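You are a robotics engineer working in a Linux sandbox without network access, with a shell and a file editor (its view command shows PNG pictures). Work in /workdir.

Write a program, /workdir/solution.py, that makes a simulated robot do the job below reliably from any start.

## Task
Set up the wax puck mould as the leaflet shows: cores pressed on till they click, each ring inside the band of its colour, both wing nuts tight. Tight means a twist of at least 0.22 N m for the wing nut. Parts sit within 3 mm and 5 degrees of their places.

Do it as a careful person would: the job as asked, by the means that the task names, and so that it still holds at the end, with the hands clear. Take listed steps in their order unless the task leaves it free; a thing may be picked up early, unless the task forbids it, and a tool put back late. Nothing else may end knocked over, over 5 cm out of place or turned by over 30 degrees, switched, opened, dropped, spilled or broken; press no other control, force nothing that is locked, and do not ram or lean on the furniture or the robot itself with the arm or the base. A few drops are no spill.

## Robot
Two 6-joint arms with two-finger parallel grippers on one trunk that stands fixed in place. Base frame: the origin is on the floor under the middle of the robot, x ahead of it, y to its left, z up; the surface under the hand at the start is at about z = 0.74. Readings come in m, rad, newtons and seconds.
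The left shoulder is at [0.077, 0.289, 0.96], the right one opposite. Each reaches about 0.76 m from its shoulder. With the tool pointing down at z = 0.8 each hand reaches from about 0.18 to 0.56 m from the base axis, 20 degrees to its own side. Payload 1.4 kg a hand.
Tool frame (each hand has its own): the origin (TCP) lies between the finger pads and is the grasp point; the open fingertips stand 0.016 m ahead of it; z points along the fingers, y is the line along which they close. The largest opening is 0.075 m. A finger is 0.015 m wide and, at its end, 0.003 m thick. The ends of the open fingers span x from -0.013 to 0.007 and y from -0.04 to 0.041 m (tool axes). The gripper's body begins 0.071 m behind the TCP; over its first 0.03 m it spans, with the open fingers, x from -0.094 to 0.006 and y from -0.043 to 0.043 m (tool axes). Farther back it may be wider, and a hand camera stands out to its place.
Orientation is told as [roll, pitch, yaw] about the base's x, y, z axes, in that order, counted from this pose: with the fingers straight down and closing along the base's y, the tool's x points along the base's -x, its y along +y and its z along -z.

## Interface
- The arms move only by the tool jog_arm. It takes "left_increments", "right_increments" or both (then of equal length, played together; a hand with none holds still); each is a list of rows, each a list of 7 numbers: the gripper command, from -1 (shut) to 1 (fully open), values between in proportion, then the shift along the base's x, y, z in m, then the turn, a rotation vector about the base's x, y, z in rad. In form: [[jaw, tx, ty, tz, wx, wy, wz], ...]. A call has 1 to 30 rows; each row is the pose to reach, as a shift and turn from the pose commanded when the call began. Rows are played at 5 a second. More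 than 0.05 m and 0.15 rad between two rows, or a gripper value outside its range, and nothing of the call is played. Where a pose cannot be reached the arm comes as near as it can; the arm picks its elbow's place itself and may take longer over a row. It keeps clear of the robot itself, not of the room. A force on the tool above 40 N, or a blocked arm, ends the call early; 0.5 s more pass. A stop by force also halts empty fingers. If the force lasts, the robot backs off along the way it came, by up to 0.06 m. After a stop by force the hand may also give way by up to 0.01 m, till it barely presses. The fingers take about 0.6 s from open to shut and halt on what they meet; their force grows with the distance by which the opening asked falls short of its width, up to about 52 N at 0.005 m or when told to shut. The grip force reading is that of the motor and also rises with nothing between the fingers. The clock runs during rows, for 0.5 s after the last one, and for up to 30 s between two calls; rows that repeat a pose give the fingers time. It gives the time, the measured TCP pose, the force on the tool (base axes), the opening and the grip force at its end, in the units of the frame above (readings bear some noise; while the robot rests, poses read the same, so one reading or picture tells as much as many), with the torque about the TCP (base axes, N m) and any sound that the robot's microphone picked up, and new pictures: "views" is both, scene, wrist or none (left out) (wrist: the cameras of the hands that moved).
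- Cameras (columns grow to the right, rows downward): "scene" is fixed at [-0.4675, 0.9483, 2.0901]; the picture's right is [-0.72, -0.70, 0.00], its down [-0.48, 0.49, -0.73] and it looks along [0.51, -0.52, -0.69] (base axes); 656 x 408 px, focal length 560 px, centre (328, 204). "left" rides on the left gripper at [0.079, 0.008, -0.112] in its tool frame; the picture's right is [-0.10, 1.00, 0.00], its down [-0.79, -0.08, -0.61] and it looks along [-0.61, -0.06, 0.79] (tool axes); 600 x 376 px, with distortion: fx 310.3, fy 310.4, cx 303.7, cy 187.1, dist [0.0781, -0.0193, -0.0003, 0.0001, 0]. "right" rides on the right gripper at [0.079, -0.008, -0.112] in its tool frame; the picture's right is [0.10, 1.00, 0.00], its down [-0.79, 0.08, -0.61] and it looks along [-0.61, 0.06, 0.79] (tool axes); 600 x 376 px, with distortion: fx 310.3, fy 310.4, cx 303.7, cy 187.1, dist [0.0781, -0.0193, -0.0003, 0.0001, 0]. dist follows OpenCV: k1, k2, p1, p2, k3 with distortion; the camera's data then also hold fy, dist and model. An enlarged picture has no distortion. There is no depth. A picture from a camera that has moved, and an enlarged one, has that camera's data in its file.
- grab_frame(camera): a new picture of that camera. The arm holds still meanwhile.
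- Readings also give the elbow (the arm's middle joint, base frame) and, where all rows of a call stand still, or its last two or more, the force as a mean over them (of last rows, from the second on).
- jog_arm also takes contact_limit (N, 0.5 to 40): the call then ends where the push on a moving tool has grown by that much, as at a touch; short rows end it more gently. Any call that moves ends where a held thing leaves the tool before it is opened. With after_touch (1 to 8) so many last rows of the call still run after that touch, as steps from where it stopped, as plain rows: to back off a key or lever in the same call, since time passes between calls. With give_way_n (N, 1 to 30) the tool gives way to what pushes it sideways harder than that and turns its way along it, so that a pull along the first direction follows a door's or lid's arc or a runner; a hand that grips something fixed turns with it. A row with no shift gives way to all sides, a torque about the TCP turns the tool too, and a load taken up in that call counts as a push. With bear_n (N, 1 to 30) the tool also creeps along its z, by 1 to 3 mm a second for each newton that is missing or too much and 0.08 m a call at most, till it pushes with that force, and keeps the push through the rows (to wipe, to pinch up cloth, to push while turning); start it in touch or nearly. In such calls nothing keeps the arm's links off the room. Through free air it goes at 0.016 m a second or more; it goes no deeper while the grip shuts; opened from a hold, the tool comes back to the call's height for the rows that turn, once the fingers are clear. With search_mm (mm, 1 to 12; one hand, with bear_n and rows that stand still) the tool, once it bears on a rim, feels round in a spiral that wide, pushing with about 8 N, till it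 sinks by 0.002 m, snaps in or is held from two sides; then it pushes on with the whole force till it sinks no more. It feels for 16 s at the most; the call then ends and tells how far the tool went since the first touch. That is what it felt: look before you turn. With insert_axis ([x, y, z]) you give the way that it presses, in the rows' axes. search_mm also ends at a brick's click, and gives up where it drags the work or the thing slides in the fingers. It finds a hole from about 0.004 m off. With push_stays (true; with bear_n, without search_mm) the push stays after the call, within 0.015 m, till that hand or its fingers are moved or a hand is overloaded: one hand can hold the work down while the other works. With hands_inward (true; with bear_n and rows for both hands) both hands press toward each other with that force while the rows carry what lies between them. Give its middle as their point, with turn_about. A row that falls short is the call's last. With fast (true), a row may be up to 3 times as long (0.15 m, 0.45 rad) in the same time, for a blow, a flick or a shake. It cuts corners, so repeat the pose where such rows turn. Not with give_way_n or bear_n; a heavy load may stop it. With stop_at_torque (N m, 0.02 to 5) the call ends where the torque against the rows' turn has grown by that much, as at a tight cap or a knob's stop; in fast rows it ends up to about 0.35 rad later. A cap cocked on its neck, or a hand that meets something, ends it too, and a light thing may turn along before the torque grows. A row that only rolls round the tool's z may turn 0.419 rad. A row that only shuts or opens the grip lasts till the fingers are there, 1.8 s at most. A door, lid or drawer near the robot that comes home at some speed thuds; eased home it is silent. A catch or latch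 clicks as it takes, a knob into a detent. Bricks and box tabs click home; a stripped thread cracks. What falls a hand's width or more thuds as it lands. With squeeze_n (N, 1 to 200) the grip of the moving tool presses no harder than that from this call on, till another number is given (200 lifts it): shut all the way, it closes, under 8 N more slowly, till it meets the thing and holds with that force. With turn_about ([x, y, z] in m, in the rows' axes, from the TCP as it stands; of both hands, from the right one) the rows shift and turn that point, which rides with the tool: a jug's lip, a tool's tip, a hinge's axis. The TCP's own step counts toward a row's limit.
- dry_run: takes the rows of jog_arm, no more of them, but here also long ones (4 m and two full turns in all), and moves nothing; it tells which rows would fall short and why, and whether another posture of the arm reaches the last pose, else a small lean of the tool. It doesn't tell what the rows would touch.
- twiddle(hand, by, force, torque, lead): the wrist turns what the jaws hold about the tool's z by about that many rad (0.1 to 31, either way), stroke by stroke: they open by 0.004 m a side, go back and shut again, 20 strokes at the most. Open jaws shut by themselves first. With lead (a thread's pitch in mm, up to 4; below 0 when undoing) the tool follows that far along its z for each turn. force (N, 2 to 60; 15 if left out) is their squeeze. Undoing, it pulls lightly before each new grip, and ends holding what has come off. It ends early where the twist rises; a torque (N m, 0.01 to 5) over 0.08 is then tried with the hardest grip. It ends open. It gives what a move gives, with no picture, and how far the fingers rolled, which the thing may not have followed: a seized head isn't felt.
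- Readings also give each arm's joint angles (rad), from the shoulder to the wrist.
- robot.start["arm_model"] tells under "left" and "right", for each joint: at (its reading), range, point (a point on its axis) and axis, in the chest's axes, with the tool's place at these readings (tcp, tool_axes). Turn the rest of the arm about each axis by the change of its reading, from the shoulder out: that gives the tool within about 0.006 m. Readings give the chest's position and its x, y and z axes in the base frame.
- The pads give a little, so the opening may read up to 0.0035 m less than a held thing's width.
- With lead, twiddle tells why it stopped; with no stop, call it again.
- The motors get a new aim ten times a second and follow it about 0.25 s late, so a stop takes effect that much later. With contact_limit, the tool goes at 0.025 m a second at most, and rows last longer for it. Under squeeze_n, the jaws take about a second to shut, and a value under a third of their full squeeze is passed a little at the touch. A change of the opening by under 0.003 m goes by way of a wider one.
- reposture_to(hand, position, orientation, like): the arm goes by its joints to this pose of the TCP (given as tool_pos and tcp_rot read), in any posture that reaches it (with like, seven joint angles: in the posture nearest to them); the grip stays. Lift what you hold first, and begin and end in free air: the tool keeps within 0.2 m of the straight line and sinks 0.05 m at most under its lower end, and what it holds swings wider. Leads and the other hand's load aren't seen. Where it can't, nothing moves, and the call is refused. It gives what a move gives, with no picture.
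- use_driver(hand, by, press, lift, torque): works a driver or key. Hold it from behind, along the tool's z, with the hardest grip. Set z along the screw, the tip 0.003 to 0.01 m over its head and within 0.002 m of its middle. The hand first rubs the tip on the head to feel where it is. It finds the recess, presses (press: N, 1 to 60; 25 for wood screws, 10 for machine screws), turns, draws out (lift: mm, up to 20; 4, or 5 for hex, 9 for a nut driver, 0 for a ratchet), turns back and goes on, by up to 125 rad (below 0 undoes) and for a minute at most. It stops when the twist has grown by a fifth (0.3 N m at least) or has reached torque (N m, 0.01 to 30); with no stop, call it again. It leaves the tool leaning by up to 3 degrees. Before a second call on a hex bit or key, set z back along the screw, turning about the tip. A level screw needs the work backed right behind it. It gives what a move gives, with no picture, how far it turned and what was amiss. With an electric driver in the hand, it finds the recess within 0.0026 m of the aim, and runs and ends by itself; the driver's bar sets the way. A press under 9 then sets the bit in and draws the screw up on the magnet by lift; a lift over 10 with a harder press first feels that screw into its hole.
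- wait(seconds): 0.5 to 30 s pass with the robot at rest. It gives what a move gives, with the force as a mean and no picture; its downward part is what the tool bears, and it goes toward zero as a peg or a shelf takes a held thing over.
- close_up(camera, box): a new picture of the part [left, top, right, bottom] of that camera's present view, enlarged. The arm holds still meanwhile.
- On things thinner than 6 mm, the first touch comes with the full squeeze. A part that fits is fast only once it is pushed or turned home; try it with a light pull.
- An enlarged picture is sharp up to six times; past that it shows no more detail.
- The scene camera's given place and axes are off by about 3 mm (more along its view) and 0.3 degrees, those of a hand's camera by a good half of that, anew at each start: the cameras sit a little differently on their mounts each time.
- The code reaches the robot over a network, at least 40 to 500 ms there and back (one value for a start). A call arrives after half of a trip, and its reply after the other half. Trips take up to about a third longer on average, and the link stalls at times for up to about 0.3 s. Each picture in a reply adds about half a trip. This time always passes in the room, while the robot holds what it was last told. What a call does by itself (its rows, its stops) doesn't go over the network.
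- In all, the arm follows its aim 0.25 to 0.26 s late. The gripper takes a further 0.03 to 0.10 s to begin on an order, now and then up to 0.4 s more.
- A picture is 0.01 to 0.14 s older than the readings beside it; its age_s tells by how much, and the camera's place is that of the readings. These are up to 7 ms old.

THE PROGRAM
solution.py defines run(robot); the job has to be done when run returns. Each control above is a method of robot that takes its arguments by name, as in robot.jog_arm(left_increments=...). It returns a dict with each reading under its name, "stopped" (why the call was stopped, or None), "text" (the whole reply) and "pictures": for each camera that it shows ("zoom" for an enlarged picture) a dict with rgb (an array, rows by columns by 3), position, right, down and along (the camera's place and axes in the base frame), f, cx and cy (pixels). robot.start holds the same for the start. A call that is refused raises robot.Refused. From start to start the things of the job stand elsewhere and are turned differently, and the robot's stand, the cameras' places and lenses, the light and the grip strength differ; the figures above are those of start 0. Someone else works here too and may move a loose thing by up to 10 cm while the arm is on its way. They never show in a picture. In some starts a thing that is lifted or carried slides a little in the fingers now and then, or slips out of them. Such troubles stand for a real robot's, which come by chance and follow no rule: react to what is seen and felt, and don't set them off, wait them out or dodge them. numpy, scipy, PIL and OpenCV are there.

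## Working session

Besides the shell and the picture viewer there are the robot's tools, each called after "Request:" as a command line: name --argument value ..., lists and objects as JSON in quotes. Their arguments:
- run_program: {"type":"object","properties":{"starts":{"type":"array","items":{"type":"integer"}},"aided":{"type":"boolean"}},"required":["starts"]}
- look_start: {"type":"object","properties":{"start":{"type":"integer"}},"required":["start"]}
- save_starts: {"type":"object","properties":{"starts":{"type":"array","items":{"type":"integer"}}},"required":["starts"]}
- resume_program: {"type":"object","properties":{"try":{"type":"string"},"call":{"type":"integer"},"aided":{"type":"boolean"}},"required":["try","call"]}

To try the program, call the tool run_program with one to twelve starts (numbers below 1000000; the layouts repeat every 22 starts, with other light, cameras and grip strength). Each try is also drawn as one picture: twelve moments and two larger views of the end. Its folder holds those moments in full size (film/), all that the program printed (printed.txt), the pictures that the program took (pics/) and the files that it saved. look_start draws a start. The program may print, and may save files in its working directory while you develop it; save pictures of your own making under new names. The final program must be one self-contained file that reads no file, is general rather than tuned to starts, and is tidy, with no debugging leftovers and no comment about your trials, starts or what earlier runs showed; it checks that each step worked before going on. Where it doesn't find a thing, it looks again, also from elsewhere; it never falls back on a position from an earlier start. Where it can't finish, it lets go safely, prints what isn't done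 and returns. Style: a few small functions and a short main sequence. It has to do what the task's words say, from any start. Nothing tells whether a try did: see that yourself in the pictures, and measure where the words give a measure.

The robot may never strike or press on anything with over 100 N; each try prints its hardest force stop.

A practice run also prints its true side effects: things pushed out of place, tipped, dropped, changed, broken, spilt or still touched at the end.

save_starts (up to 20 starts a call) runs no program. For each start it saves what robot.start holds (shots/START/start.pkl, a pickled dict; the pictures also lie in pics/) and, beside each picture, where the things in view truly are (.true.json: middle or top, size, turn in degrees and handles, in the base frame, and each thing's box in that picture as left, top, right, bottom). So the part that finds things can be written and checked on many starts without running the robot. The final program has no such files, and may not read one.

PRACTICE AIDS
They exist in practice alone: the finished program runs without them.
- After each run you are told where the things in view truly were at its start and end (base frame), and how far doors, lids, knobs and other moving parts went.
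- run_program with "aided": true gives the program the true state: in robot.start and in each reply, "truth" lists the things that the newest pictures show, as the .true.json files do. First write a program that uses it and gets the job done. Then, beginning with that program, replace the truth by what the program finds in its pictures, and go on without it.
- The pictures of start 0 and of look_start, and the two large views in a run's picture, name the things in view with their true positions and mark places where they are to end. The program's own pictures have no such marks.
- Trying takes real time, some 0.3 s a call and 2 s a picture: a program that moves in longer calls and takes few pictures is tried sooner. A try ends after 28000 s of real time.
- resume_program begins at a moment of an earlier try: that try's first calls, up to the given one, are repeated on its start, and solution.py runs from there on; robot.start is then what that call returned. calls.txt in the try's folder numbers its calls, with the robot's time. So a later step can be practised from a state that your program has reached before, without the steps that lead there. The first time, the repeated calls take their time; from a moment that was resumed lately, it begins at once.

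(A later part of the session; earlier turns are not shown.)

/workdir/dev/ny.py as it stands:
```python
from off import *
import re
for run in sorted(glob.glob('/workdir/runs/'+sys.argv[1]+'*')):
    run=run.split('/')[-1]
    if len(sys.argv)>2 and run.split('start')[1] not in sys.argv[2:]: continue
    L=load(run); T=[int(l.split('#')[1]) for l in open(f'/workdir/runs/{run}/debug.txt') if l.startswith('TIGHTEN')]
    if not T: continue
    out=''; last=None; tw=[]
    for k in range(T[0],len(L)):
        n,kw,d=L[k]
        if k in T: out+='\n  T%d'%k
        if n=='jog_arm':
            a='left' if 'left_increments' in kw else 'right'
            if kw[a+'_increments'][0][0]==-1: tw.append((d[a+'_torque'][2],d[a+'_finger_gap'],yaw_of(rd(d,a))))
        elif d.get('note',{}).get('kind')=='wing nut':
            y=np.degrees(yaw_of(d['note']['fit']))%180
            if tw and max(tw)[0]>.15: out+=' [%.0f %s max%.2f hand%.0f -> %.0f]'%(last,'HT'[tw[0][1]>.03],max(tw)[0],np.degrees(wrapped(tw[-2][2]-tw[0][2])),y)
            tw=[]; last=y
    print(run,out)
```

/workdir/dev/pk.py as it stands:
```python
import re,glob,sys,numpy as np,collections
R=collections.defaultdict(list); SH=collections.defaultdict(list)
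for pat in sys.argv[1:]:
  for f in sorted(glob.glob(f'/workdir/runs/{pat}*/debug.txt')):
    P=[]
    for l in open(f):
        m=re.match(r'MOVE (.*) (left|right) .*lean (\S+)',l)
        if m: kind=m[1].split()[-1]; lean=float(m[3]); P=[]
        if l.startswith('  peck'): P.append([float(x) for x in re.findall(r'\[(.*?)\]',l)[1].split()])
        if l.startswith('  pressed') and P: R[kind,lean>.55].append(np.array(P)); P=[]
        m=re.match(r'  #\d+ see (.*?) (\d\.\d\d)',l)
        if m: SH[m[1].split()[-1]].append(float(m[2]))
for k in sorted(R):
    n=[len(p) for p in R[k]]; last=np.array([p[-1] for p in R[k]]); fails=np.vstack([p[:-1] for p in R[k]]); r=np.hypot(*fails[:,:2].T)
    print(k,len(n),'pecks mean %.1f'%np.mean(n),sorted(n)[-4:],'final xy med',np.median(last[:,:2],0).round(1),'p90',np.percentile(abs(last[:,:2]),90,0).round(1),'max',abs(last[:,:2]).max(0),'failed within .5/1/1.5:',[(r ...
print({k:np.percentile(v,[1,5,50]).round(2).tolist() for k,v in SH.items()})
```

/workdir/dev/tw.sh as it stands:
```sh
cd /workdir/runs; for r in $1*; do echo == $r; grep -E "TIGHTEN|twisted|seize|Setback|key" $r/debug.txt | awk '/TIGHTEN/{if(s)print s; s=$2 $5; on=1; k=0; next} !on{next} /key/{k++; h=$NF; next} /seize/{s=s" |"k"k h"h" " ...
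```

```bash
cd /workdir; cat src/e_plan* src/f_find*
```

```text
# ---------------------------------------------------------------- planning a move

LEANS = np.linspace(0, .98, 15)
SPINS = np.linspace(0, 2 * np.pi, 64, endpoint=False)
FIRST_TWIST = 8                    # steps of SPINS by which a nut is turned on before it is let go
TRUNK = grid([.117], spread(.4, .04), [.855], [.05])
CAMERA = np.array([(x, y, z) for x, z in ((62, -125), (96, -99), (110, -117)) for y in range(-25, 26, 10)]) * MM
HOUSING = np.vstack([CAMERA, grid([-.094], spread(.046, .015), [-.05, -.075, -.1]), grid([-.094], spread(.09, .02), [-.115])])
AWKWARD = 5


class Bench:
    """The arms, and what is known of the things on the table."""

    def __init__(self, robot):
        self.arms = [Arm(robot, "left"), Arm(robot, "right")]
        self.first_views = [View(robot.start["pictures"][arm.name]) for arm in self.arms]
        self.base = self.carrying = None
        self.loose, self.fitted, self.board = [], [], []
        self.slack = [*STUDS, STUDS[0]]             # the first nut is tried again once the second is tight

    def seat(self, kind, at):
        return self.base @ shift([*at, kind.seat])

    def free_seats(self, kind):
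        return [at for at in SEATS[kind] if (kind, at) not in self.fitted]

    def open_steps(self):
        return [kind for kind in SEATS if self.free_seats(kind)]

    def cylinders(self, but, later=()):
        """Upright cylinders (x, y, top, radius) round all other things, with these later steps taken as done."""
        fitted = self.fitted + [(kind, at) for kind in later for at in SEATS[kind]]
        things = [Thing(BASE, self.base), *self.loose, *(Thing(kind, self.seat(kind, at)) for kind, at in fitted)]
        return np.vstack([thing.bulk() for thing in things if thing is not but] + self.board)


@dataclass
class Plan:
    """How to move a thing: the tool's pose on it, and the thing's poses where it is taken and left."""
    cost: float
    arm: Arm = None
    thing: Thing = None
    grasp: np.ndarray = None
    width: float = None
    opening: float = None
    askew: float = 0               # how far the closing jaws will turn it
    start: np.ndarray = None
    end: np.ndarray = None
    at: tuple = None               # its seat on the base; None if it is only put down

    @property
    def lean(self):
        return np.pi - tilt_of(self.grasp)


def finger_points(opening):
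    """Points on the fingers (tool frame)."""
    sections = (16, -7.5, 2.5), (2, -18, 4), (-12, -31, 6), (-26, -42, 11), (-38, -51, 16), (-50, -94, 21), (-71, -94, 21)
    return np.vstack([grid(np.linspace(back, 7.5, 5), side * (opening / 2 / MM + np.array([0, thick])), [z])
                      for z, back, thick in sections for side in (1, -1)]) * MM


def clearance(points, cylinders):
    """The least distance of each set of points from upright cylinders."""
    xs, ys, zs = np.moveaxis(points, -1, 0).astype(np.float32, order="C")
    return np.min([np.maximum(np.sqrt((xs - x) ** 2 + (ys - y) ** 2) - radius, zs - top).min(-1)
                   for x, y, top, radius in np.float32(cylinders)], 0)


def hindrance(arm, tools, middle, cylinders):
    """What speaks against these tool poses for taking a thing: it would be hidden, or the like has been tried."""
    eyes = place_of(tools @ arm.mount)[:, None]
    hidden = clearance(middle + np.linspace(.1, 1, 16)[:, None] * (eyes - middle), cylinders) < .004
    likeness = [np.exp(-((tools - other) ** 2).sum(1) @ [3, 3, 3, 2000]) for other in arm.tried]
    return (AWKWARD + 1) * hidden + 2 * sum(likeness)


def efforts(arm, kind, poses, grasps, opening, cylinders, taking=False):
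    """How awkward each grasp (rows) is on a thing in each of these poses (columns); infinite out of reach."""
    tools, floor = poses @ grasps[:, None], kind.floor(poses[0])
    joints, slack = joints_for(arm.side, tools)
    likely = (slack > -.04) & (abs(joints[..., 5]) < 2.2) & (tools[..., 2, 2] < -.5) & (abs(tools[..., 2, 1]) < .5)
    cost, tools = np.full(likely.shape, np.inf), tools[likely]
    if likely.any():
        leeway = np.minimum(arm.leeway(tools), arm.leeway(up(.03) @ tools))
        apart = norm(cylinders[:, :2] - poses[0, :2, 3], axis=1)
        beside = [*cylinders[(apart > .005) & (apart < .17) & (cylinders[:, 2] > floor + .006)], *TRUNK]
        fingers, housing = carried(tools, finger_points(opening)), carried(tools, HOUSING)
        room = np.min([clearance(fingers, beside), clearance(housing, [*cylinders, *TRUNK]), housing[..., 2].min(1) - TABLE], 0)
        cost[likely] = (np.where(leeway > .003, 2 * np.exp(-leeway / .012), np.inf) + abs(joints[likely, 4:]) @ [.4, .15]
                        + 8 * np.exp(-np.maximum(room, -.008) / .004) + 5 * abs(tools[:, 2, 1])
                        + 2 * np.maximum(floor - fingers[..., 2].min(1), 0) / MM)
        if taking:
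            cost[likely] += hindrance(arm, tools, Thing(kind, poses[0]).middle, beside)
    return cost


def holds(thing, seating):
    """Sets of grasps on a thing: the tool's poses on it, its width, the opening, how far each is askew, its drawback."""
    kind, tilt = thing.kind, tilt_of(thing.pose)
    if tilt > .5 and not seating:
        yaws, width = (np.pi / 2 + spread(.31, .15), .037) if kind is NUT else ([0], kind.width)
        leans = np.outer([1, -1], np.r_[LEANS[9:], 1.25, 1.57, 1.9, 2.2]).ravel()
        yaw, lean, rise = grid(yaws, leans, [0] if kind is NUT else [-.012, -.006, 0, .008]).T
        yield up(rise) @ kind.side_grasp(yaw, lean), width, width + .01, 0 * lean, 100 * abs(rise)
    square = SPINS[:32] if kind is PLATE else [0], kind.width + .014
    for yaws, opening in [square] * int(tilt < 1.2) + [([-1, -.7, -.35, .35, .7, 1], .05)] * int(kind is NUT and tilt < .2):
        ways = grid(yaws, LEANS, [0, .009] if kind.height > .03 else [0], [0, 1])
        yaw, lean, rise, short = ways[(ways[:, 3] == 0) | (ways[:, 1] > .7) & (kind is not PLATE)].T
        askew = yaw * (kind is NUT)                 # a nut that is gripped askew turns square in the jaws
        drawback = lean + 2 * lean ** 4 + 100 * rise + 3 * short + 1.5 * np.sqrt(abs(askew))
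        yield up(rise) @ kind.grasp(yaw, lean, .2 * kind.width * short - .004 * abs(askew) * lean), kind.width, opening, askew, drawback


def plans(arm, thing, cylinders, goal, at):
    """Ways for an arm to take a thing to its seat, or to a spot on the table."""
    kind = thing.kind
    starts = rested(thing.pose) @ turn(Z, SPINS[::32 if kind.oblong else 1])
    ends = goal @ turn(Z, SPINS[::32 if kind is PLATE or kind.oblong and tilt_of(goal) > 1 else 1])
    for grasps, width, opening, askew, drawback in holds(thing, at):
        taking = efforts(arm, kind, starts, grasps, opening, cylinders, taking=True)
        if np.isfinite(taking.min()):
            leaving = efforts(arm, kind, ends, turn(Z, -askew) @ grasps, width + .012, cylinders)
            if kind is NUT and at:
                leaving = np.maximum(leaving, np.roll(leaving, FIRST_TWIST, 1))
            total = taking.min(1) + leaving.min(1) + drawback
            k = total.argmin()
            yield Plan(total[k], arm, thing, grasps[k], width, opening, askew[k],
                       starts[taking[k].argmin()], ends[leaving[k].argmin()], at)


def cheapest(options):
    return min(options, key=lambda plan: plan.cost, default=Plan(np.inf))


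def best_plan(bench, thing, cylinders, goal, at=None, extra=0):
    plan = cheapest(plan for arm in bench.arms if extra < np.inf for plan in plans(arm, thing, cylinders, goal, at))
    return replace(plan, cost=plan.cost + extra)


def free_spots(bench, thing):
    """Poses on the open table for a thing, the handiest for both arms first."""
    spots = grid(np.arange(.27, .55, .03), spread(.5, .03), [TABLE])
    poses = (shift(spots)[:, None] @ turn(Z, SPINS[:32:8 if thing.kind is PLATE else 32])).reshape(-1, 4, 4)
    shape = Thing(thing.kind, np.eye(4)).bulk()
    room = clearance(carried(poses, shape[:, :3] * [1, 1, 0]), bench.cylinders(thing)) - shape[0, 3]
    return sorted(poses[room > .035], key=lambda pose: norm(place_of(pose)[:2] - [.33, 0]))


def detours(bench, thing, at):
    """First legs of ways to a seat by way of the table, each with the cost of the whole way."""
    kind, cylinders, spots = thing.kind, bench.cylinders(thing), free_spots(bench, thing)
    for spot in spots[::len(spots) // 20 + 1] if thing.lying else spots[:36:3]:
        onward = 2 + best_plan(bench, Thing(kind, spot), cylinders, bench.seat(kind, at), at).cost
        yield best_plan(bench, thing, cylinders, spot, extra=onward)
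        for yaw in SPINS[::16] if thing.lying else []:          # it may first be laid where it is easy to stand up
            laid = spot @ up(kind.width / 2) @ turn(Z, yaw) @ turn(X, np.pi / 2) @ up(-kind.height / 2)
            standing_up = best_plan(bench, Thing(kind, laid), cylinders, spot, extra=2 + onward).cost
            yield best_plan(bench, thing, cylinders, laid, extra=standing_up)


def next_move(bench, kind):
    """Plans the next move for this kind of part: that of a fallen one, or else the hardest."""
    things, seats = [thing for thing in bench.loose if thing.kind is kind], bench.free_seats(kind)
    if not things:
        raise Failed(f"no loose {kind.name} is in sight")
    direct = [[best_plan(bench, thing, bench.cylinders(thing), bench.seat(kind, at), at) for at in seats] for thing in things]
    pairs = zip(*linear_sum_assignment([[min(plan.cost, 999) for plan in row] for row in direct]))
    row, column = max(pairs, key=lambda pair: (things[pair[0]].fallen, direct[pair[0]][pair[1]].cost))
    plan = direct[row][column]
    return plan if plan.cost < AWKWARD else cheapest([plan, *detours(bench, things[row], seats[column])])


def shut_in(bench, thing):
    """Whether a thing would be awkward to take once the steps before its own are done."""
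    later = list(SEATS)[:list(SEATS).index(thing.kind)]
    now, then = (best_plan(bench, thing, bench.cylinders(thing, steps), thing.pose).cost for steps in ((), later))
    return then > now + AWKWARD


# ---------------------------------------------------------------- finding things

def doubt(across, upward, tilt, yaw):
    """How far a pose may be off, given in mm and rad."""
    return [across * MM, across * MM, upward * MM, tilt, tilt, yaw]


def overviews(bench, attempt):
    """Enlarged pictures that cover the table, taken from a little elsewhere at each attempt."""
    views = []
    for arm in bench.arms:
        for x, lean in (.49, .25), (.42, .12), (.33, .03), (.21, 0):
            arm.opening = WIDE_OPEN
            arm.travel(shift([x, (.3 - .08 * np.sin(2 * attempt)) * arm.side, 1.01]) @ hand_frame(0, lean))
            views += [arm.look(box) for box in ([0, 0, 310, 194], [290, 0, 600, 194])]
        arm.park()
    return views


def find_base(views, kind=BASE):
    """The base's pose, in a list that is empty if it is not found; it may also be told by the plate on it."""
    found = [thing for view in views for thing in sightings(view, kind, [BASE_TOP + kind.seat], doubt(12, 12, .06, .06))]
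    return [levelled(up(BASE_TOP - thing.pose[2, 3]) @ thing.pose) for thing in likeliest(found)[:1]]


def viewpoints(arm, base):
    """Tool poses within reach from which the hand's camera sees the base from all sides."""
    for yaw, lean, distance in (0, .55, .24), (-.6, .4, .33), (-1.2, 0, .22), (0, -.15, .3), (.6, .1, .2), (1.2, .3, .3):
        steps = np.arange(25)
        eyes = place_of(arm.mount) + np.outer(distance + .003 * steps, [-.42, 0, .91])
        poses = shift(place_of(base)) @ hand_frame(arm.bearing(base) + yaw * .95 ** steps, lean + .03 * steps) @ shift(-eyes)
        poses[:, 2, 3] = np.maximum(poses[:, 2, 3], TRAVEL_HEIGHT)
        yield poses[np.argmax(arm.leeway(poses) > .006)]


def camera_mount(arm, view):
    """The camera's pose on the tool, from where it sees the open fingers."""
    fingers = locate(view, view.pose @ inv(arm.mounts_read[0]), finger_edges, doubt(2, 2, .002, .002))[0]
    return inv(fingers) @ view.pose


def calibrate(arm, base, slack):
    """Fits an arm's errors to views of the base, whose pose may be off by slack; returns the base's pose."""
    def misfit(values):
        joints, seen, weights = map(np.array, zip(*sights))
        error, step = np.split(values * sizes, [-6])
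        poses = true_tool_pose(arm.side, joints, error) @ arm.mount @ seen
        return np.r_[(step_between(nudged(base, step), poses)[:, None] @ weights).ravel(), values]

    sizes = np.r_[ERROR_SIZES, slack, slack, 0, 0, 0, 2 * slack]
    values, step, sights, mounts = 0 * sizes, np.zeros(6), [], []
    for pose in viewpoints(arm, base):
        arm.travel(pose)
        view = arm.look()
        seen = locate(view, nudged(base, step), band_edges, doubt(13, 13, .05, .05))[0]
        seen, share, information = locate(view, seen, band_edges, doubt(2, 4, .03, .03))
        mounts.append(camera_mount(arm, view))
        arm.mount = median_pose(mounts)
        if share > .55:
            covariance = inv(information) + np.diag(np.square(doubt(.5, .5, .001, .001)))
            sights.append((arm.joints + arm.lash, inv(view.pose) @ seen, np.linalg.cholesky(inv(covariance))))
            values = least_squares(misfit, values).x
            arm.error, step = np.split(values * sizes, [-6])
        debug('cal', round(share, 2), sights and round(norm(misfit(values)), 1))
    debug(arm.error * 1000, step * 1000, step_between(arm.mount, np.array(mounts)) * 1000)
    arm.park()
    if len(sights) < 4 or norm(misfit(values)) > 15:
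        arm.error = 0 * ERROR_SIZES
        raise Failed(f"the {arm.name} hand's views of the base don't agree")
    return nudged(base, step)


def get_bearings(bench, attempt):
    """Finds the base and calibrates both arms on it."""
    found = (not attempt and find_base(bench.first_views)) or find_base(overviews(bench, attempt))
    if not found:
        raise Failed("the base is not in sight")
    near, far = sorted(bench.arms, key=lambda arm: -arm.side * found[0][1, 3])
    bench.base = calibrate(far, calibrate(near, found[0], .05), 0)


def find_parts(bench, views, kind, mishap):
    """The loose parts of a kind; after a mishap they may have fallen anywhere."""
    wanted, feet = len(bench.free_seats(kind)), {kind.foot, TABLE if mishap else kind.foot}
    found = likeliest(thing for view in views for thing in sightings(view, kind, feet, doubt(2, 5, .01, .07))
                      if (abs(place_of(inv(bench.base) @ thing.pose))[:2] > [.115, .076]).any())
    known = [thing for thing in found if thing.score > kind.sure]
    if mishap and kind is bench.open_steps()[0] and len(known) < wanted:
        known += [Thing(kind, bench.seat(kind, at)) for at in SEATS[kind] if (kind, at) in bench.fitted]
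        found = likeliest(found + [thing for view in views for thing in fallen_sightings(view, kind, known)])
    debug(kind.name, [(round(t.score, 2), place_of(t.pose).round(3).tolist(), *[round(tilt_of(t.pose), 2)] * t.fallen) for t in found[:6]])
    return found[:wanted]


def take_stock(bench, attempt):
    """Looks over the table for all that is left to fit, and after a mishap for the base too."""
    views = overviews(bench, attempt)
    for base in find_base(views, BASE if bench.free_seats(PLATE) else PLATE) if attempt else []:
        if norm(place_of(base - bench.base)) < .12:
            bench.base = base @ turn(Z, np.pi * (base[:3, 0] @ bench.base[:3, 0] < 0))
    bench.loose = [thing for kind in bench.open_steps() for thing in find_parts(bench, views, kind, attempt > 0)]
    bench.board = bench.board or [[*place_of(thing.pose), .045] for thing in bench.loose if thing.kind is DISC]


def see(arm, kind, pose, unsure, edges=None, loose=False):
    """A close look at a thing near a pose: where it is. A loose one is also sought at other tilts."""
    edges, unsure = edges or kind.edges, [*unsure[:5], unsure[5] if kind.oblong else .03]
    for _ in range(2):                              # the arm may still sway at the first look
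        view = arm.look_at(Thing(kind, pose).middle, 1.15 * max(kind.radius, kind.height / 2) + 3 * unsure[0])
        rough = locate(view, pose, edges, unsure)[0]
        seen, share, _ = fit = locate(view, rough, edges, np.minimum(unsure, doubt(1, 1, .02, .05)))
        if share > .45:
            break
    if loose and (share < kind.clear or tilt_of(pose) > .08):
        other, better = tumbled(view, kind, pose)
        if better > max(weighed(kind, *fit)[1] + .03, kind.sure):
            seen, share = other, better
    debug_fit(arm, kind.name, view, pose, seen, share, edges)
    if share < .3:
        raise Failed(f"the {kind.name} is not where it was")
    return seen if kind.oblong else spun_like(seen, pose)


def see_held(plan, held):
    """Where a thing sits in the hand, given where it was last."""
    def edges(eye):
        outline = kind.edges(eye)
        x, y, z = carried(held, outline[:, :3]).T
        return outline[(abs(y) < plan.width / 2 - .0012) | (x > .009) | (z > .018) | (kind is PLATE)]

    arm, kind = plan.arm, plan.thing.kind
    seen = inv(arm.pose) @ see(arm, kind, arm.pose @ held, doubt(2.5, 2.5, .04, .3 if kind is NUT else .05), edges)
    return seen if kind is PLATE else spun_like(seen, held)


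def mould_edges(fitted, eye):
    """The edges that tell where the base is: those of the plate once it is on, till then of the bands and rings."""
    def edges(kind, at):
        seat = np.array([*at, kind.seat])
        return kind.edges(eye - seat) + np.r_[seat, np.zeros(6)]

    if (PLATE, (0, 0)) in fitted:
        return edges(PLATE, (0, 0))
    outline = np.vstack([band_edges(eye)] + [edges(kind, at) for kind, at in fitted if kind in RINGS.values()])
    sight = eye - outline[:, :3]
    rays = outline[:, None, :3] + np.linspace(.003, .04, 12)[:, None] * (sight / sight[:, 2:])[:, None]
    parts = [(*at, kind.seat + kind.height, kind.radius) for kind, at in fitted]
    return outline[clearance(rays, parts) > -MM] if parts else outline


def see_mould(bench, arm):
    """Brings the base's pose up to date, as this arm sees it from here."""
    def edges(eye):
        outline = mould_edges(bench.fitted, eye)
        return outline[view.shows(carried(bench.base, outline[:, :3])) | (np.arange(len(outline)) % 20 == 0)]

    view = arm.look()
    seen, share, _ = locate(view, bench.base, edges, doubt(3, 2, .005, .01))
    if share < .45:
        rough = locate(view, bench.base, edges, doubt(8, 2, .005, .06))[0]
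        seen, share, _ = locate(view, rough, edges, doubt(3, 2, .005, .01))
    debug_fit(arm, 'mould', view, bench.base, seen, share, edges)
    if share < .25:
        raise Failed("the base is not where it was")
    bench.base = seen


def see_stud(bench, arm, at):
    """How far the top of a stud is from where the plate suggests (base's axes)."""
    top = guess = bench.base @ shift([*at, .053])
    view, across = arm.look_at(place_of(top) - .007 * Z, .02), 1.2
    for edges, below, least in [(washer_edges, .017, .35), (stud_edges, 0, .55)][(WASHER, at) not in bench.fitted:]:
        seen, share, _ = locate(view, guess @ up(-below), edges, doubt(across, .2, .001, .001))
        debug_fit(arm, 'stud', view, guess @ up(-below), seen, share, edges)
        if share > least:
            guess, across = seen @ up(below), .5
    return place_of(inv(top) @ guess)
```

```bash
cd /workdir; cat src/g_work* src/h_nuts* src/y_main* src/z_dev*
```

```text
# ---------------------------------------------------------------- moving parts

GIVE = .0008                       # how far outward a held part gives when it bears on something


def approach(plan):
    """Brings the open hand over a thing and looks where it is; tells whether it lies as the plan expects."""
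    arm, thing = plan.arm, plan.thing
    arm.opening = plan.opening
    arm.tried.append(plan.start @ plan.grasp)
    arm.travel(up(thing.kind.overlap + .022) @ plan.start @ plan.grasp)
    thing.pose = rested(see(arm, thing.kind, plan.start, doubt(5, 4, .01, .1), loose=True))
    return tilt_of(inv(plan.start) @ thing.pose) < .12 and norm(step_between(plan.start, thing.pose)[3:]) < .3


def pick(bench, plan):
    """Grips a thing and lifts it; returns where it sits in the hand."""
    arm, kind, seen = plan.arm, plan.thing.kind, plan.thing.pose
    arm.settle(up(kind.overlap + .005) @ seen @ plan.grasp, 2 * MM)
    for _ in range(4):
        tool = rested(seen) @ plan.grasp
        arm.settle(up(.003) @ tool, MM)
        if kind.tips < MM:                          # the fingertips feel for what it lies on
            arm.push(tool, [0, 1.5])
        else:
            arm.lower(tool)
        with suppress(Failed):
            seen = see(arm, kind, rested(seen), doubt(1, 1, .005, .03))
        held = inv(arm.pose) @ seen
        debug('  grasp miss', place_of(plan.grasp @ held) * 1000)
        if (abs(place_of(plan.grasp @ held)) < [.0015, .003, max(.002, kind.tips / 3)]).all():
            break
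    arm.grip(0, kind.squeeze)
    if not arm.holds(plan.width):
        raise Failed(f"the {kind.name} is not in the hand")
    bench.carrying, held = plan, shift(-Thing(kind, held).middle * Y) @ held @ turn(Z, plan.askew)
    with suppress(Failed):
        held = see_held(plan, held)
    arm.push(up([0, .03]) @ tool, [-kind.weight], held, .01)
    arm.aim = None
    return held


def let_go(bench, plan):
    arm, bench.carrying = plan.arm, None
    arm.grip(plan.width + .012)
    arm.aim = None
    clear = up(plan.thing.kind.height + .012) @ arm.pose
    arm.go(clear, shift(-.04 * clear[:3, 2] * [1, 1, 0]) @ clear, pace=.012)


def put_down(bench, plan, spot, held):
    arm, kind = plan.arm, plan.thing.kind
    arm.travel(up(.025) @ spot @ inv(held))
    with suppress(Failed):
        held = see_held(plan, held)
    arm.go(up(.008) @ spot @ inv(held))
    arm.push(spot @ inv(held), [0, kind.weight + 1.5, kind.weight + .5], held)
    let_go(bench, plan)
    plan.thing.pose = rested(see(arm, kind, spot, doubt(3, 3, .01, .1), loose=True))


def peck(arm, kind, aim, held, force):
    """Touches a held part down on its guide with a slight wiggle; returns its pose, less the guide's height."""
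    heights = kind.entry + np.array([1.5, -3.5, -3.5, -3.5, -3.5]) * MM
    arm.push(up(heights) @ aim @ inv(held), [-1.5] + 4 * [force], held, .005, [0, 0, 1.5, -1.5, 0])
    return up(-kind.entry) @ arm.pose @ held


def slip_on(bench, plan, held):
    """Brings a held part over its seat and feels it onto its guide; returns the pose to press it to, and its hold."""
    arm, kind = plan.arm, plan.thing.kind
    on_base, drift = inv(bench.base) @ plan.end, np.zeros(3)
    arm.travel(up(kind.entry + .03 - .018 * plan.lean) @ plan.end @ inv(held))
    for k in range(30):
        if k % 3 == 1 or k == 0:
            held = see_held(plan, held)
            if kind is not PLATE:
                see_mould(bench, arm)
        if k == 0:
            on_base = shift(see_stud(bench, arm, plan.at) if plan.at in STUDS else drift) @ on_base
            arm.go(up(kind.entry + .006) @ bench.base @ on_base @ inv(held), pace=.005)
        spiral = kind.play * np.sqrt(max(k - 2, 0)) * turn(Z, 2.4 * k)[:3, 0] * [1 + plan.lean ** 2 / 2, 1, 1] - GIVE * X
        spot = shift(turn(Z, arm.joints[0])[:3, :3] @ spiral) @ bench.base @ on_base
        miss = place_of(peck(arm, kind, shift(drift) @ spot, held, 1.5 + k / 20) - spot)
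        debug('  peck', k, *[(turn(Z, -arm.bearing(spot))[:3, :3] @ v * 1000).round(1) for v in (place_of(spot - bench.base @ on_base), miss + place_of(spot - bench.base @ on_base))])
        if norm(miss[:2]) > .01:
            break
        if miss[2] < -.003:
            return shift(drift) @ spot, held
        drift -= .6 * miss * [1, 1, 0]
    raise Failed(f"the {kind.name} does not go on")


def press_home(arm, kind, aim, held):
    arm.push(aim @ inv(held), [1, kind.weight + 1.5], held)
    if kind is CORE:
        for force in 4, 7, 11, 15:
            if "snap" not in arm.sound:
                with suppress(Failed):
                    arm.push(aim @ inv(held), [force], held, .012)
        if "snap" not in arm.sound:
            raise Failed("the core does not click")
    if kind is NUT:
        turning = [arm.station(aim @ turn(Z, -angle) @ inv(held)) for angle in SPINS[1:FIRST_TWIST + 1]]
        arm.play(arm.way(turning + arm.strain(held, -2 * Z), .01), True)
        aim = aim @ turn(Z, -SPINS[FIRST_TWIST])
    debug('  pressed', step_between(aim, arm.pose @ held) * 1000)
    arm.push(aim @ inv(held), [kind.weight + .3], held, .012)


def check_seated(bench, arm, thing, at):
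    """Looks whether a part sits in its place, and if so counts it as fitted."""
    kind = thing.kind
    if kind is not PLATE:
        see_mould(bench, arm)
    off = inv(bench.seat(kind, at)) @ see(arm, kind, thing.pose, doubt(1.5, 2, .02, 1 if kind is NUT else .02))
    debug('  seated', place_of(off) * 1000, round(tilt_of(off), 3))
    if max(norm(off[:2, 3]), off[2, 3]) > .004 or tilt_of(off) > .08:
        raise Failed(f"the {kind.name} does not sit in its place")
    bench.loose.remove(thing)
    bench.fitted.append((kind, at))
    for arm in bench.arms:
        arm.tried = []


def move(bench, plan):
    """Carries out a plan and checks the outcome. If the thing lies otherwise than planned for, that is only noted."""
    if np.isinf(plan.cost):
        raise Failed("a part or its place is out of reach")
    arm, thing, kind = plan.arm, plan.thing, plan.thing.kind
    debug('MOVE', kind.name, arm.name, plan.at, 'cost %.1f lean %.2f' % (plan.cost, plan.lean), place_of(plan.start), '#%d' % (len(arm.robot.LOG) - 1))
    bench.arms[arm.side > 0].park()
    if kind is PLATE and plan.at and not thing.fallen:              # once held, it hides the base from the camera
        on_base = inv(bench.base) @ plan.end
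        arm.travel(up(.03) @ plan.end @ plan.grasp @ shift(.05 * plan.lean * (X - Z)))
        see_mould(bench, arm)
        plan.end = bench.base @ on_base
    if not approach(plan):
        return
    for at in bench.free_seats(kind):
        if kind is not CORE and norm(place_of(thing.pose - bench.seat(kind, at))[:2]) < .008:
            with suppress(Failed):
                return check_seated(bench, arm, thing, at)
    held = pick(bench, plan)
    if not plan.at:
        return put_down(bench, plan, plan.end, held)
    aim, held = slip_on(bench, plan, held)
    bench.carrying = None
    press_home(arm, kind, aim, held)
    let_go(bench, plan)
    thing.pose = bench.seat(kind, plan.at)
    check_seated(bench, arm, thing, plan.at)


def free_hands(bench):
    """Puts back what a hand still holds and draws both hands back."""
    plan, bench.carrying = bench.carrying, None
    if plan and plan.arm.holds(plan.width):
        put_down(bench, plan, plan.start, inv(plan.grasp))
    for arm in bench.arms:
        if arm.opening < .025:
            arm.grip(max(arm.read("finger_gap") + .012, .028))
        arm.park()


def make_room(bench):
    for thing in bench.loose:
        if shut_in(bench, thing):
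            move(bench, cheapest(best_plan(bench, thing, bench.cylinders(thing), spot) for spot in free_spots(bench, thing)[:4]))


def assemble(bench):
    for _ in range(60):
        if not bench.open_steps():
            return
        move(bench, next_move(bench, bench.open_steps()[0]))
    raise Failed("the parts keep lying otherwise than they look")


# ---------------------------------------------------------------- tightening the nuts
# To run a nut down, the half-open fingers stand on either side of its hub and push the wings round, like a slotted key.

ROLL = 1.87
TWIST = .45                        # N m at the wrist, whose own friction takes a part of it
LAST_TURN = .25                    # rad, at most, in one hard grip


def see_nut(arm, nut):
    return levelled(see(arm, NUT, nut, doubt(2, 1.5, .003, 1)))


def key_pose(arm, nut, floor, roll):
    """The tool's pose round a nut's hub at this roll of the wrist, leaning no more than the reach asks for."""
    frames = hand_frame(arm.bearing(nut), np.arange(0, .7, .01)) @ turn(Z, -roll)
    tools = shift(place_of(nut) + .006 * Z) @ frames @ shift(np.outer(np.clip(.01 * frames[:, 2, 0], -.003, .003), X))
    lowest = carried(tools, grid([-.0075, .0075], [-.0105, .0105], [.016]))[..., 2].min(1)
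    tools = tools @ up((max(floor + .001, nut[2, 3] - .002) - lowest) / frames[:, 2, 2])
    return tools[np.argmax(np.minimum(arm.leeway(tools), .005))]


def rolling(arm, nut, floor, end, depth):
    """Rows that roll the key round a nut, so much deeper than where it fits, from where the wrist stands to this roll."""
    start = np.arctan2(*(turn(Z, arm.bearing(nut))[:3, 1] @ arm.pose[:3, :2] * [-1, 1]))
    keys = np.array([key_pose(arm, nut, floor, roll) @ up(depth) for roll in np.linspace(start, end, 8)[1:]])
    return arm.way(arm.joints_to(keys)[0], .03, .14)


def wind(arm, nut, floor):
    """Rolls the wrist to its end; tells whether it got there."""
    with suppress(Failed):
        arm.grip(.018)
    for _ in range(5):
        with suppress(Failed):
            arm.play(rolling(arm, nut, floor, -ROLL, .002), True, stop_at_torque=.4)
        debug('  turned', round(-arm.joints[5], 2), arm.read("torque")[2])
        if "left the tool" not in (arm.reply["stopped"] or ""):
            break
    return not arm.reply["stopped"] and arm.read("torque")[2] < .15


def stroke(arm, nut, floor):
    """Turns a nut by up to half a turn; returns about how it then stands, and whether it ran freely."""
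    def wings(nut):
        return wrapped(yaw_of(nut) - arm.bearing(nut) - .55, np.pi) + .55

    roll, arm.opening = wings(nut), .028
    arm.play(rolling(arm, nut, floor, min(roll, ROLL), -.03))
    nut = see_nut(arm, nut)
    key = key_pose(arm, nut, floor, min(roll + wrapped(wings(nut) - roll, np.pi), ROLL))
    arm.go(key @ up(-.018), key, pace=.008)
    if norm(place_of(arm.pose - key)) > .005:
        arm.go(key)
    debug('  key', round(roll, 2), round(wings(nut), 2), 'tilt', round(np.pi - tilt_of(key), 2), (step_between(key, arm.pose)[:3] * 1000).round(1), 'height', round((nut[2, 3] - floor) * 1000, 1))
    free = norm(place_of(arm.pose - key)) < .009 and wind(arm, nut, floor)
    arm.aim, arm.opening = None, .028
    arm.go(arm.pose @ up(-.03))
    return shift(place_of(nut)) @ turn(Z, arm.bearing(nut) + arm.joints[5] + .4), free


def seize(bench, arm, nut):
    """Grips a nut hard by the tips of its wings, or by its hub with the wings just clear; returns its pose and the grasp."""
    sides, by_tips, slopes, leans = grid([0, np.pi], [0, 1], spread(.21, .1), LEANS).T
    pivots = up(.005 + .011 * by_tips)
    grasps = (turn(Z, sides + np.where(by_tips, np.pi / 2, .33 * leans - .58)) @ pivots @ turn(X, slopes) @ inv(pivots)
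              @ up(np.where(by_tips, .0055, .0015 + .007 * abs(slopes))) @ NUT.grasp(0, leans, 0))
    cost = efforts(arm, NUT, nut @ turn(Z, [0, -LAST_TURN]), grasps, .028, bench.cylinders(None)).max(1)
    best = (cost + leans - .3 * by_tips).argmin()
    if np.isinf(cost[best]):
        raise Failed("a wing nut is out of reach")
    grasp, arm.opening = grasps[best], .05 if by_tips[best] else .028
    arm.travel(up(.035) @ nut @ grasp)
    nut = see_nut(arm, nut)
    arm.go(up(.02) @ nut @ grasp)
    arm.settle(up(.003) @ nut @ grasp, MM)
    arm.lower(nut @ grasp)
    debug('  seize', by_tips[best], 'lean', '%.2f/%.1f' % (leans[best], slopes[best]), 'cost', round(cost[best], 1), (step_between(nut @ grasp, arm.pose)[:3] * 1000).round(1))
    arm.grip(0)
    return nut, grasp


def clinch(bench, arm, nut):
    """Twists a nut bit by bit in a hard grip; returns about how it then stands, and whether it withstood the full twist."""
    def twist_to(angle):
        arm.play(arm.way([arm.joints_to(nut @ turn(Z, -angle) @ grasp)[0] + offset], .03), True)
        debug('  twisted', round(angle, 2), round(-yaw_of(inv(nut) @ arm.pose @ inv(grasp)), 2), arm.read("torque")[2], arm.read("finger_gap"), arm.read("wrist_force"))
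        return arm.read("torque")[2] * (arm.read("finger_gap") > .012)

    nut, grasp = seize(bench, arm, nut)
    angle, twist, offset = 0, arm.read("torque")[2], arm.aimed - arm.joints_to(nut @ grasp)[0]
    while twist < TWIST and angle < LAST_TURN:
        angle += (TWIST + .15 - max(twist, 0)) / STIFFNESS[5]
        twist = twist_to(angle)
    twist_to(angle - twist / STIFFNESS[5])
    arm.grip(max(arm.read("finger_gap") + .012, .028))
    arm.aim = None
    arm.go(up(.035) @ arm.pose, pace=.015)
    return nut @ turn(Z, -angle), twist >= TWIST


def tighten(bench, at):
    """Turns a nut till it is down on its washer and withstands the full twist."""
    floor = bench.seat(WASHER, at) @ up(WASHER.height)
    arm, other = sorted(bench.arms, key=lambda arm: -arm.side * floor[1, 3])
    debug('TIGHTEN', at, arm.name, '#%d' % (len(arm.robot.LOG) - 1))
    other.park()
    arm.opening = .028
    arm.travel(key_pose(arm, floor, floor[2, 3], 0) @ up(-.045))
    see_mould(bench, arm)
    floor = bench.seat(WASHER, at) @ up(WASHER.height)
    bench.fitted.remove((NUT, at))
    nut, free = levelled(see(arm, NUT, floor @ up(.004), doubt(2, 3, .003, 1))), False
    bench.fitted.append((NUT, at))
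    for _ in range(26):
        if (nut - floor)[2, 3] < (.0005 if free else .004):
            nut, tight = clinch(bench, arm, see_nut(arm, nut))
            if tight:
                return bench.slack.remove(at)
        nut, free = stroke(arm, nut, floor[2, 3])
    raise Failed("a wing nut does not get tight")


# ---------------------------------------------------------------- the job

PATIENCE = 7                       # setbacks in a row, with no step done between them


def left_to_do(bench):
    parts = [f"{len(bench.free_seats(kind))} x {kind.name} not fitted" for kind in SEATS if bench.free_seats(kind)]
    return parts + [f"{len(set(bench.slack))} x wing nut not tight"] * bool(bench.slack)


def run(robot):
    bench, setbacks = Bench(robot), []
    while setbacks.count(left_to_do(bench)) < PATIENCE:
        try:
            free_hands(bench)
            if bench.base is None:
                get_bearings(bench, len(setbacks))
            take_stock(bench, len(setbacks))
            make_room(bench)
            assemble(bench)
            while bench.slack:
                tighten(bench, bench.slack[0])
            free_hands(bench)
            return print("The mould is set up.")
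        except (Failed, robot.Refused) as trouble:
            print("Setback:", trouble)
            setbacks.append(left_to_do(bench))
    print("Not done:", ", ".join(left_to_do(bench)))
    with suppress(Failed, robot.Refused):
        free_hands(bench)

# ---- development only
import pickle, time, builtins, traceback, resource
cv2.setNumThreads(1)
np.set_printoptions(precision=3,suppress=True,linewidth=200,legacy='1.25')
T0=time.time(); LIMIT=75
class Logged:
    def __init__(s,robot):
        s._r=robot; s.start=robot.start; s.Refused=robot.Refused; s.LOG=[]; s._log('start',{},robot.start); s.truth=robot.start.get('truth')
    def _log(s,name,kw,rep):
        d={k:v for k,v in rep.items() if k!='pictures'}
        if rep.get('pictures'): d['pics']={c:{**p,'rgb':cv2.imencode('.jpg',p['rgb'],[cv2.IMWRITE_JPEG_QUALITY,97,cv2.IMWRITE_JPEG_SAMPLING_FACTOR,cv2.IMWRITE_JPEG_SAMPLING_FACTOR_444])[1]} for c,p in rep['pictures'].items()}
        if rep.get('truth'): s.truth=rep['truth']
        s.LOG.append((name,kw,d))
    def note(s,**kw): s.LOG[-1][2].setdefault('note',{}).update(kw)
    def save(s): pickle.dump(s.LOG,open('log.pkl','wb'))
    def __getattr__(s,name):
        def f(**kw):
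            if time.time()-T0>LIMIT*60 or len(s.LOG)>1600: raise RuntimeError('dev guard')
            rep=getattr(s._r,name)(**kw); s._log(name,kw,rep)
            if rep.get('stopped'): debug('  #%d stopped:'%(len(s.LOG)-1),rep['stopped'])
            if rep.get('heard'): debug('  #%d heard'%(len(s.LOG)-1),rep['heard'])
            return rep
        return f
_look=Arm.look
def _look2(self,*a,**k):
    v=_look(self,*a,**k); self.robot.note(pose=v.pose.copy(),tool=self.pose,arm=self.name,joints=self.joints,error=self.error.copy(),args=a); return v
Arm.look=_look2
_dbg=open('debug.txt','w',buffering=1)
def print(*a): builtins.print('#%d'%(len(ROBOT.LOG)-1),*a); debug('#%d'%(len(ROBOT.LOG)-1),*a)
def debug(*a): builtins.print(*a,file=_dbg)
def debug_fit(arm,name,view,guess,fit,share,edges):
    arm.robot.note(kind=name,fit=fit,guess=guess,share=share,outline=outline_of(edges,view,fit))
    debug('  #%d see %s %.2f'%(len(arm.robot.LOG)-1,name,share),(step_between(guess,fit)*1000).round(1))
def state_of(b):
    return dict(arms=[{k:v for k,v in vars(a).items() if k not in('robot','reply','whole')} for a in b.arms],base=b.base,board=b.board,loose=[(t.kind.name,t.pose) for t in b.loose],fitted=[(k.name,at) for k,at in b.fitted])
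def _keep(f):
    def g(bench,*a): ROBOT.note(state=pickle.dumps(state_of(bench))); return f(bench,*a)
    return g
move,tighten,take_stock=_keep(move),_keep(tighten),_keep(take_stock)
_run=run
def run(robot):
    global ROBOT
    ROBOT=Logged(robot); t=time.process_time()
    try: (globals().get('go') or _run)(ROBOT)
    finally: ROBOT.save(); debug('cpu',round(time.process_time()-t),resource.getrusage(0).ru_maxrss//1000)
def restore(robot,run,call):
    L=pickle.load(open(f'/workdir/runs/{run}/log.pkl','rb')); st=pickle.loads(L[call][2]['note']['state'])
    robot.start={**L[0][2],'pictures':{c:{**p,'rgb':cv2.imdecode(p['rgb'],1)} for c,p in L[0][2]['pics'].items()}}
    b=Bench(robot); rep=robot.wait(seconds=.5); K={k.name:k for k in SEATS}
    for a,s in zip(b.arms,st['arms']): vars(a).update(s); a.reply=rep; a.joints=joints_for(a.side,a.reading())[0]
    b.base,b.board,b.loose,b.fitted=st['base'],st['board'],[Thing(K[n],p) for n,p in st['loose']],[(K[n],at) for n,at in st['fitted']]
    return b
```

```bash
cd /workdir/dev; sh tw.sh 037; python3 ny.py 037; python3 pk.py 037
```

```text
== 037_start121
(.098,#509 |7k h3.2 H.84/....... |2k h2.8 H.84/..... .1. |6k h-.1 H.98/.1...... |1k h.3 T.91/....... |1k h-1.0 H.98/.2...... |1k h-.9 T.84/....... |1k h-1.9 T.84/....... |1k h-.9 H.84/.... .12.. |1k h-.3 H.98/.0 .16 .17 .33 .38 .28 .31 .31 .19 |1k h-.7 H.98/.1 .24 .25 .25 .25 .27 .78.
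(-.098,#803 |11k h.1 T.84/....... |1k h-1.0 T.84/....... |1k h-1.5 H.84/.0 .11 .14 .18 .35 .25 .14. |1k h.5 H.91/.0 .21 .23 .25 .34 .38 .39 .42 .38 .13 |1k h-.0 H.98/.0 .21 .22 .27 .39 .35 .81.
(.098,#987 |0k h-.0 H.98/.1 .24 .17 .22 .35 .43 .74.
== 037_start143
(.098,#539 |11k h.4 T.91/....... |1k h-.2 T.91/....... |1k h-.8 H.98/.1...... |2k h-1.3 H.84/.. .11 .17 .15 .11 .17 .12 |1k h.1 H.98/.0 .2 .17 .27 .55.
(-.098,#727 |10k h.1 T.84/....... |1k h-1.0 T.84/....... |1k h-1.3 T.84/....... |1k h-2.2 H.77/.0 .1 .11 .17 .26 .2 .18 .13 |1k h-.2 H.98/.0 .27 .19 .27 .3 .71 -.11
(.098,#904 |0k h-.2 H.98/.0 .19 .27 .25 .28 .31 .29 .29. |1k h.1 H.98/.0 .2 .24 .3 .48.
== 037_start29
(.098,#453 |13k h-.0 T.14/.0 .29 .61.
(-.098,#559 |13k h.0 T.00/.0 .44 .4 .5.
(.098,#653 |0k h.0 T.14/.0 .38 .5 .14
== 037_start30
(.098,#548 SET
(.098,#661 |0k h3.6 T.28/...... .1 |4k h3.7 T.28/....... |1k h.4 T.28/....... |1k h.3 T.28/....... |1k h-.8 T.28/....... |1k h-1.2 T.28/.0 .34 .38 .39 .54.
(-.098,#813 |12k h.1 T.42/....... |1k h-.3 H.42/.0 .4 .38 .4 .33 .46 .12
(.098,#934 |0k h-.3 T.28/.0 .39 .45.
== 037_start31
(.098,#557 |10k h.5 T.28/....... |1k h-.0 T.28/....... |1k h.0 T.28/....... |1k h-1.2 T.00/.1 .26 .34 .35 .45.
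(-.098,#709 |12k h.2 T.00/....... |1k h-.8 T.00/.0 .33 .42 .54.
(.098,#819 |0k h-.8 T.00/.0 .37 .54.
== 037_start34
(.098,#511 |13k h.5 H.56/.0 .25 .28 .26 .4 .33 .35 .35 .35 .18 |1k h.1 H.77/.0 .34 .45.
(-.098,#629 |7k h3.7 T.28/....... |4k h4.0 T.28/....... |3k h-.3 T.28/....... |1k h-.7 T.28/....... |1k h-1.2 H.28/.0 .14 .13 .19 .2 .22 .27. |1k h-.9 T.00/.0 .4 .39 .4 .39 .5.
(.098,#835 |0k h-.9 H.77/.0 .43 .36 .31 .49 .13
== 037_start38
(.098,#558 |13k h.2 T.00/.0 .38 .34 .39 .46.
(-.098,#664 |11k h.5 T.14/....... |1k h-.6 T.14/....... |1k h-1.4 T.07/.0 .47.
(.098,#803 |0k h-1.4 T.00/.0 .36 .42 .46.
== 037_start67
(.098,#561 |13k h1.1 H.98/.1 .26 .23 .1 .21 .48.
(-.098,#660 |11k h.1 T.21/....... |1k h.0 T.21/....... |1k h-.1 T.14/.0 .36 .58.
(.098,#794 |0k h-.1 H.98/.2 .15 .21 .2 .34 .24 .2 .22 .1 |1k h.1 H.98/.2 .18 .27 .13 .14 .13 .28 .19 |1k h.5 H.98/.2 .23 .19 .2 .49.
== 037_start89
(.098,#530 |12k h.3 T.70/-.1...... |1k h.3 H.98/.2 .14 .28 .14 .17 .34 .25 .22 |1k h.8 T.77/-.2 .3 .3 .36 .29 .38 .42 .39 .44 .42. |1k h.7 T.84/-.1 .75 -.34
(-.098,#698 |10k h.1 T.21/....... |1k h-.0 T.21/....... |1k h-.5 T.21/.0 .1 .12 .19 .27 .24 .23. |1k h-1.6 T.21/.0 .32 .53.
(.098,#850 |0k h-1.6 T.77/-.2 .35 .39 .39 .39 .66.
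037_start121 
  T509 [150 H max0.38 hand-11 -> 144]
  T803 [138 H max0.78 hand-9 -> 171] [25 H max0.35 hand-12 -> 15] [5 H max0.42 hand-12 -> 178]
  T987 [177 H max0.81 hand-9 -> 136]
037_start143 
  T539 [172 H max0.17 hand-15 -> 158]
  T727 [150 H max0.55 hand-6 -> 170] [28 H max0.26 hand-14 -> 16]
  T904 [0 H max0.71 hand-8 -> 148] [148 H max0.31 hand-13 -> 142]
037_start29 
  T453
  T559 [6 T max0.61 hand-1 -> 24]
  T653 [32 T max0.50 hand-1 -> 6]
037_start30 
  T548
  T661
  T813 [43 T max0.54 hand-4 -> 14]
  T934 [33 H max0.46 hand-4 -> 39]
037_start31 
  T557
  T709 [19 T max0.45 hand-5 -> 175]
  T819 [180 T max0.54 hand-1 -> 15]
037_start34 
  T511 [44 H max0.40 hand-12 -> 36]
  T629 [11 H max0.45 hand-3 -> 166] [35 H max0.27 hand-14 -> 15]
  T835 [8 T max0.50 hand-5 -> 11]
037_start38 
  T558
  T664 [152 T max0.46 hand-5 -> 2]
  T803 [5 T max0.47 hand-0 -> 148]
037_start67 
  T561
  T660 [142 H max0.48 hand-9 -> 7]
  T794 [13 T max0.58 hand-1 -> 140] [140 H max0.34 hand-11 -> 138] [137 H max0.28 hand-12 -> 136]
037_start89 
  T530 [138 H max0.34 hand-10 -> 135] [133 T max0.44 hand-10 -> 123]
  T698 [124 T max0.75 hand-1 -> 37] [81 T max0.27 hand-13 -> 67]
  T850 [58 T max0.53 hand-2 -> 125]
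('core', False) 19 pecks mean 1.3 [2, 2, 2, 3] final xy med [-1.   0.1] p90 [1.3 0.6] max [1.5 0.9] failed within .5/1/1.5: [0, 1, 3] 6
('core', True) 17 pecks mean 1.4 [2, 2, 3, 3] final xy med [-0.5  0.4] p90 [0.9 1. ] max [1.1 1.6] failed within .5/1/1.5: [0, 0, 1] 7
('disc', False) 20 pecks mean 1.3 [2, 2, 2, 3] final xy med [-1.  -0.2] p90 [1.4 1.1] max [1.5 1.8] failed within .5/1/1.5: [0, 0, 2] 6
('disc', True) 16 pecks mean 1.0 [1, 1, 1, 1] final xy med [-1.3  0. ] p90 [1.5 1.5] max [1.7 1.5] failed within .5/1/1.5: [0, 0, 0] 0
('nut', False) 8 pecks mean 1.4 [1, 2, 2, 2] final xy med [-0.3  0.2] p90 [0.9 1.2] max [1.  1.6] failed within .5/1/1.5: [0, 3, 3] 3
('nut', True) 10 pecks mean 1.5 [1, 2, 2, 4] final xy med [-0.2  0.1] p90 [2.3 0.9] max [3.2 1.3] failed within .5/1/1.5: [1, 1, 1] 5
('plate', False) 2 pecks mean 2.0 [1, 3] final xy med [-0.3  1. ] p90 [0.4 1.6] max [0.4 1.7] failed within .5/1/1.5: [0, 0, 1] 2
('plate', True) 7 pecks mean 4.3 [6, 6, 6, 9] final xy med [-0.3 -0.7] p90 [1.2 1.5] max [1.4 1.6] failed within .5/1/1.5: [3, 6, 10] 23
('ring', False) 12 pecks mean 2.1 [3, 3, 3, 4] final xy med [-1. -0.] p90 [1.5 1.1] max [1.6 1.5] failed within .5/1/1.5: [1, 7, 10] 13
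('ring', True) 24 pecks mean 3.2 [6, 6, 6, 17] final xy med [-0.9 -0.4] p90 [1.5 1.4] max [1.8 1.9] failed within .5/1/1.5: [4, 16, 29] 53
('washer', False) 11 pecks mean 1.2 [1, 1, 1, 3] final xy med [-1.   0.2] p90 [1.4 1. ] max [1.5 1.2] failed within .5/1/1.5: [0, 1, 1] 2
('washer', True) 7 pecks mean 1.1 [1, 1, 1, 2] final xy med [-0.4  0.4] p90 [0.9 1. ] max [1.1 1.7] failed within .5/1/1.5: [0, 0, 1] 1
{'disc': [0.83, 0.86, 0.96], 'mould': [0.46, 0.52, 0.73], 'core': [0.72, 0.78, 0.96], 'ring': [0.13, 0.66, 0.9], 'plate': [0.4, 0.46, 0.61], 'washer': [0.54, 0.62, 0.74], 'stud': [0.31, 0.39, 0.77], 'nut': [0.54, 0.61, 0.8]}
```

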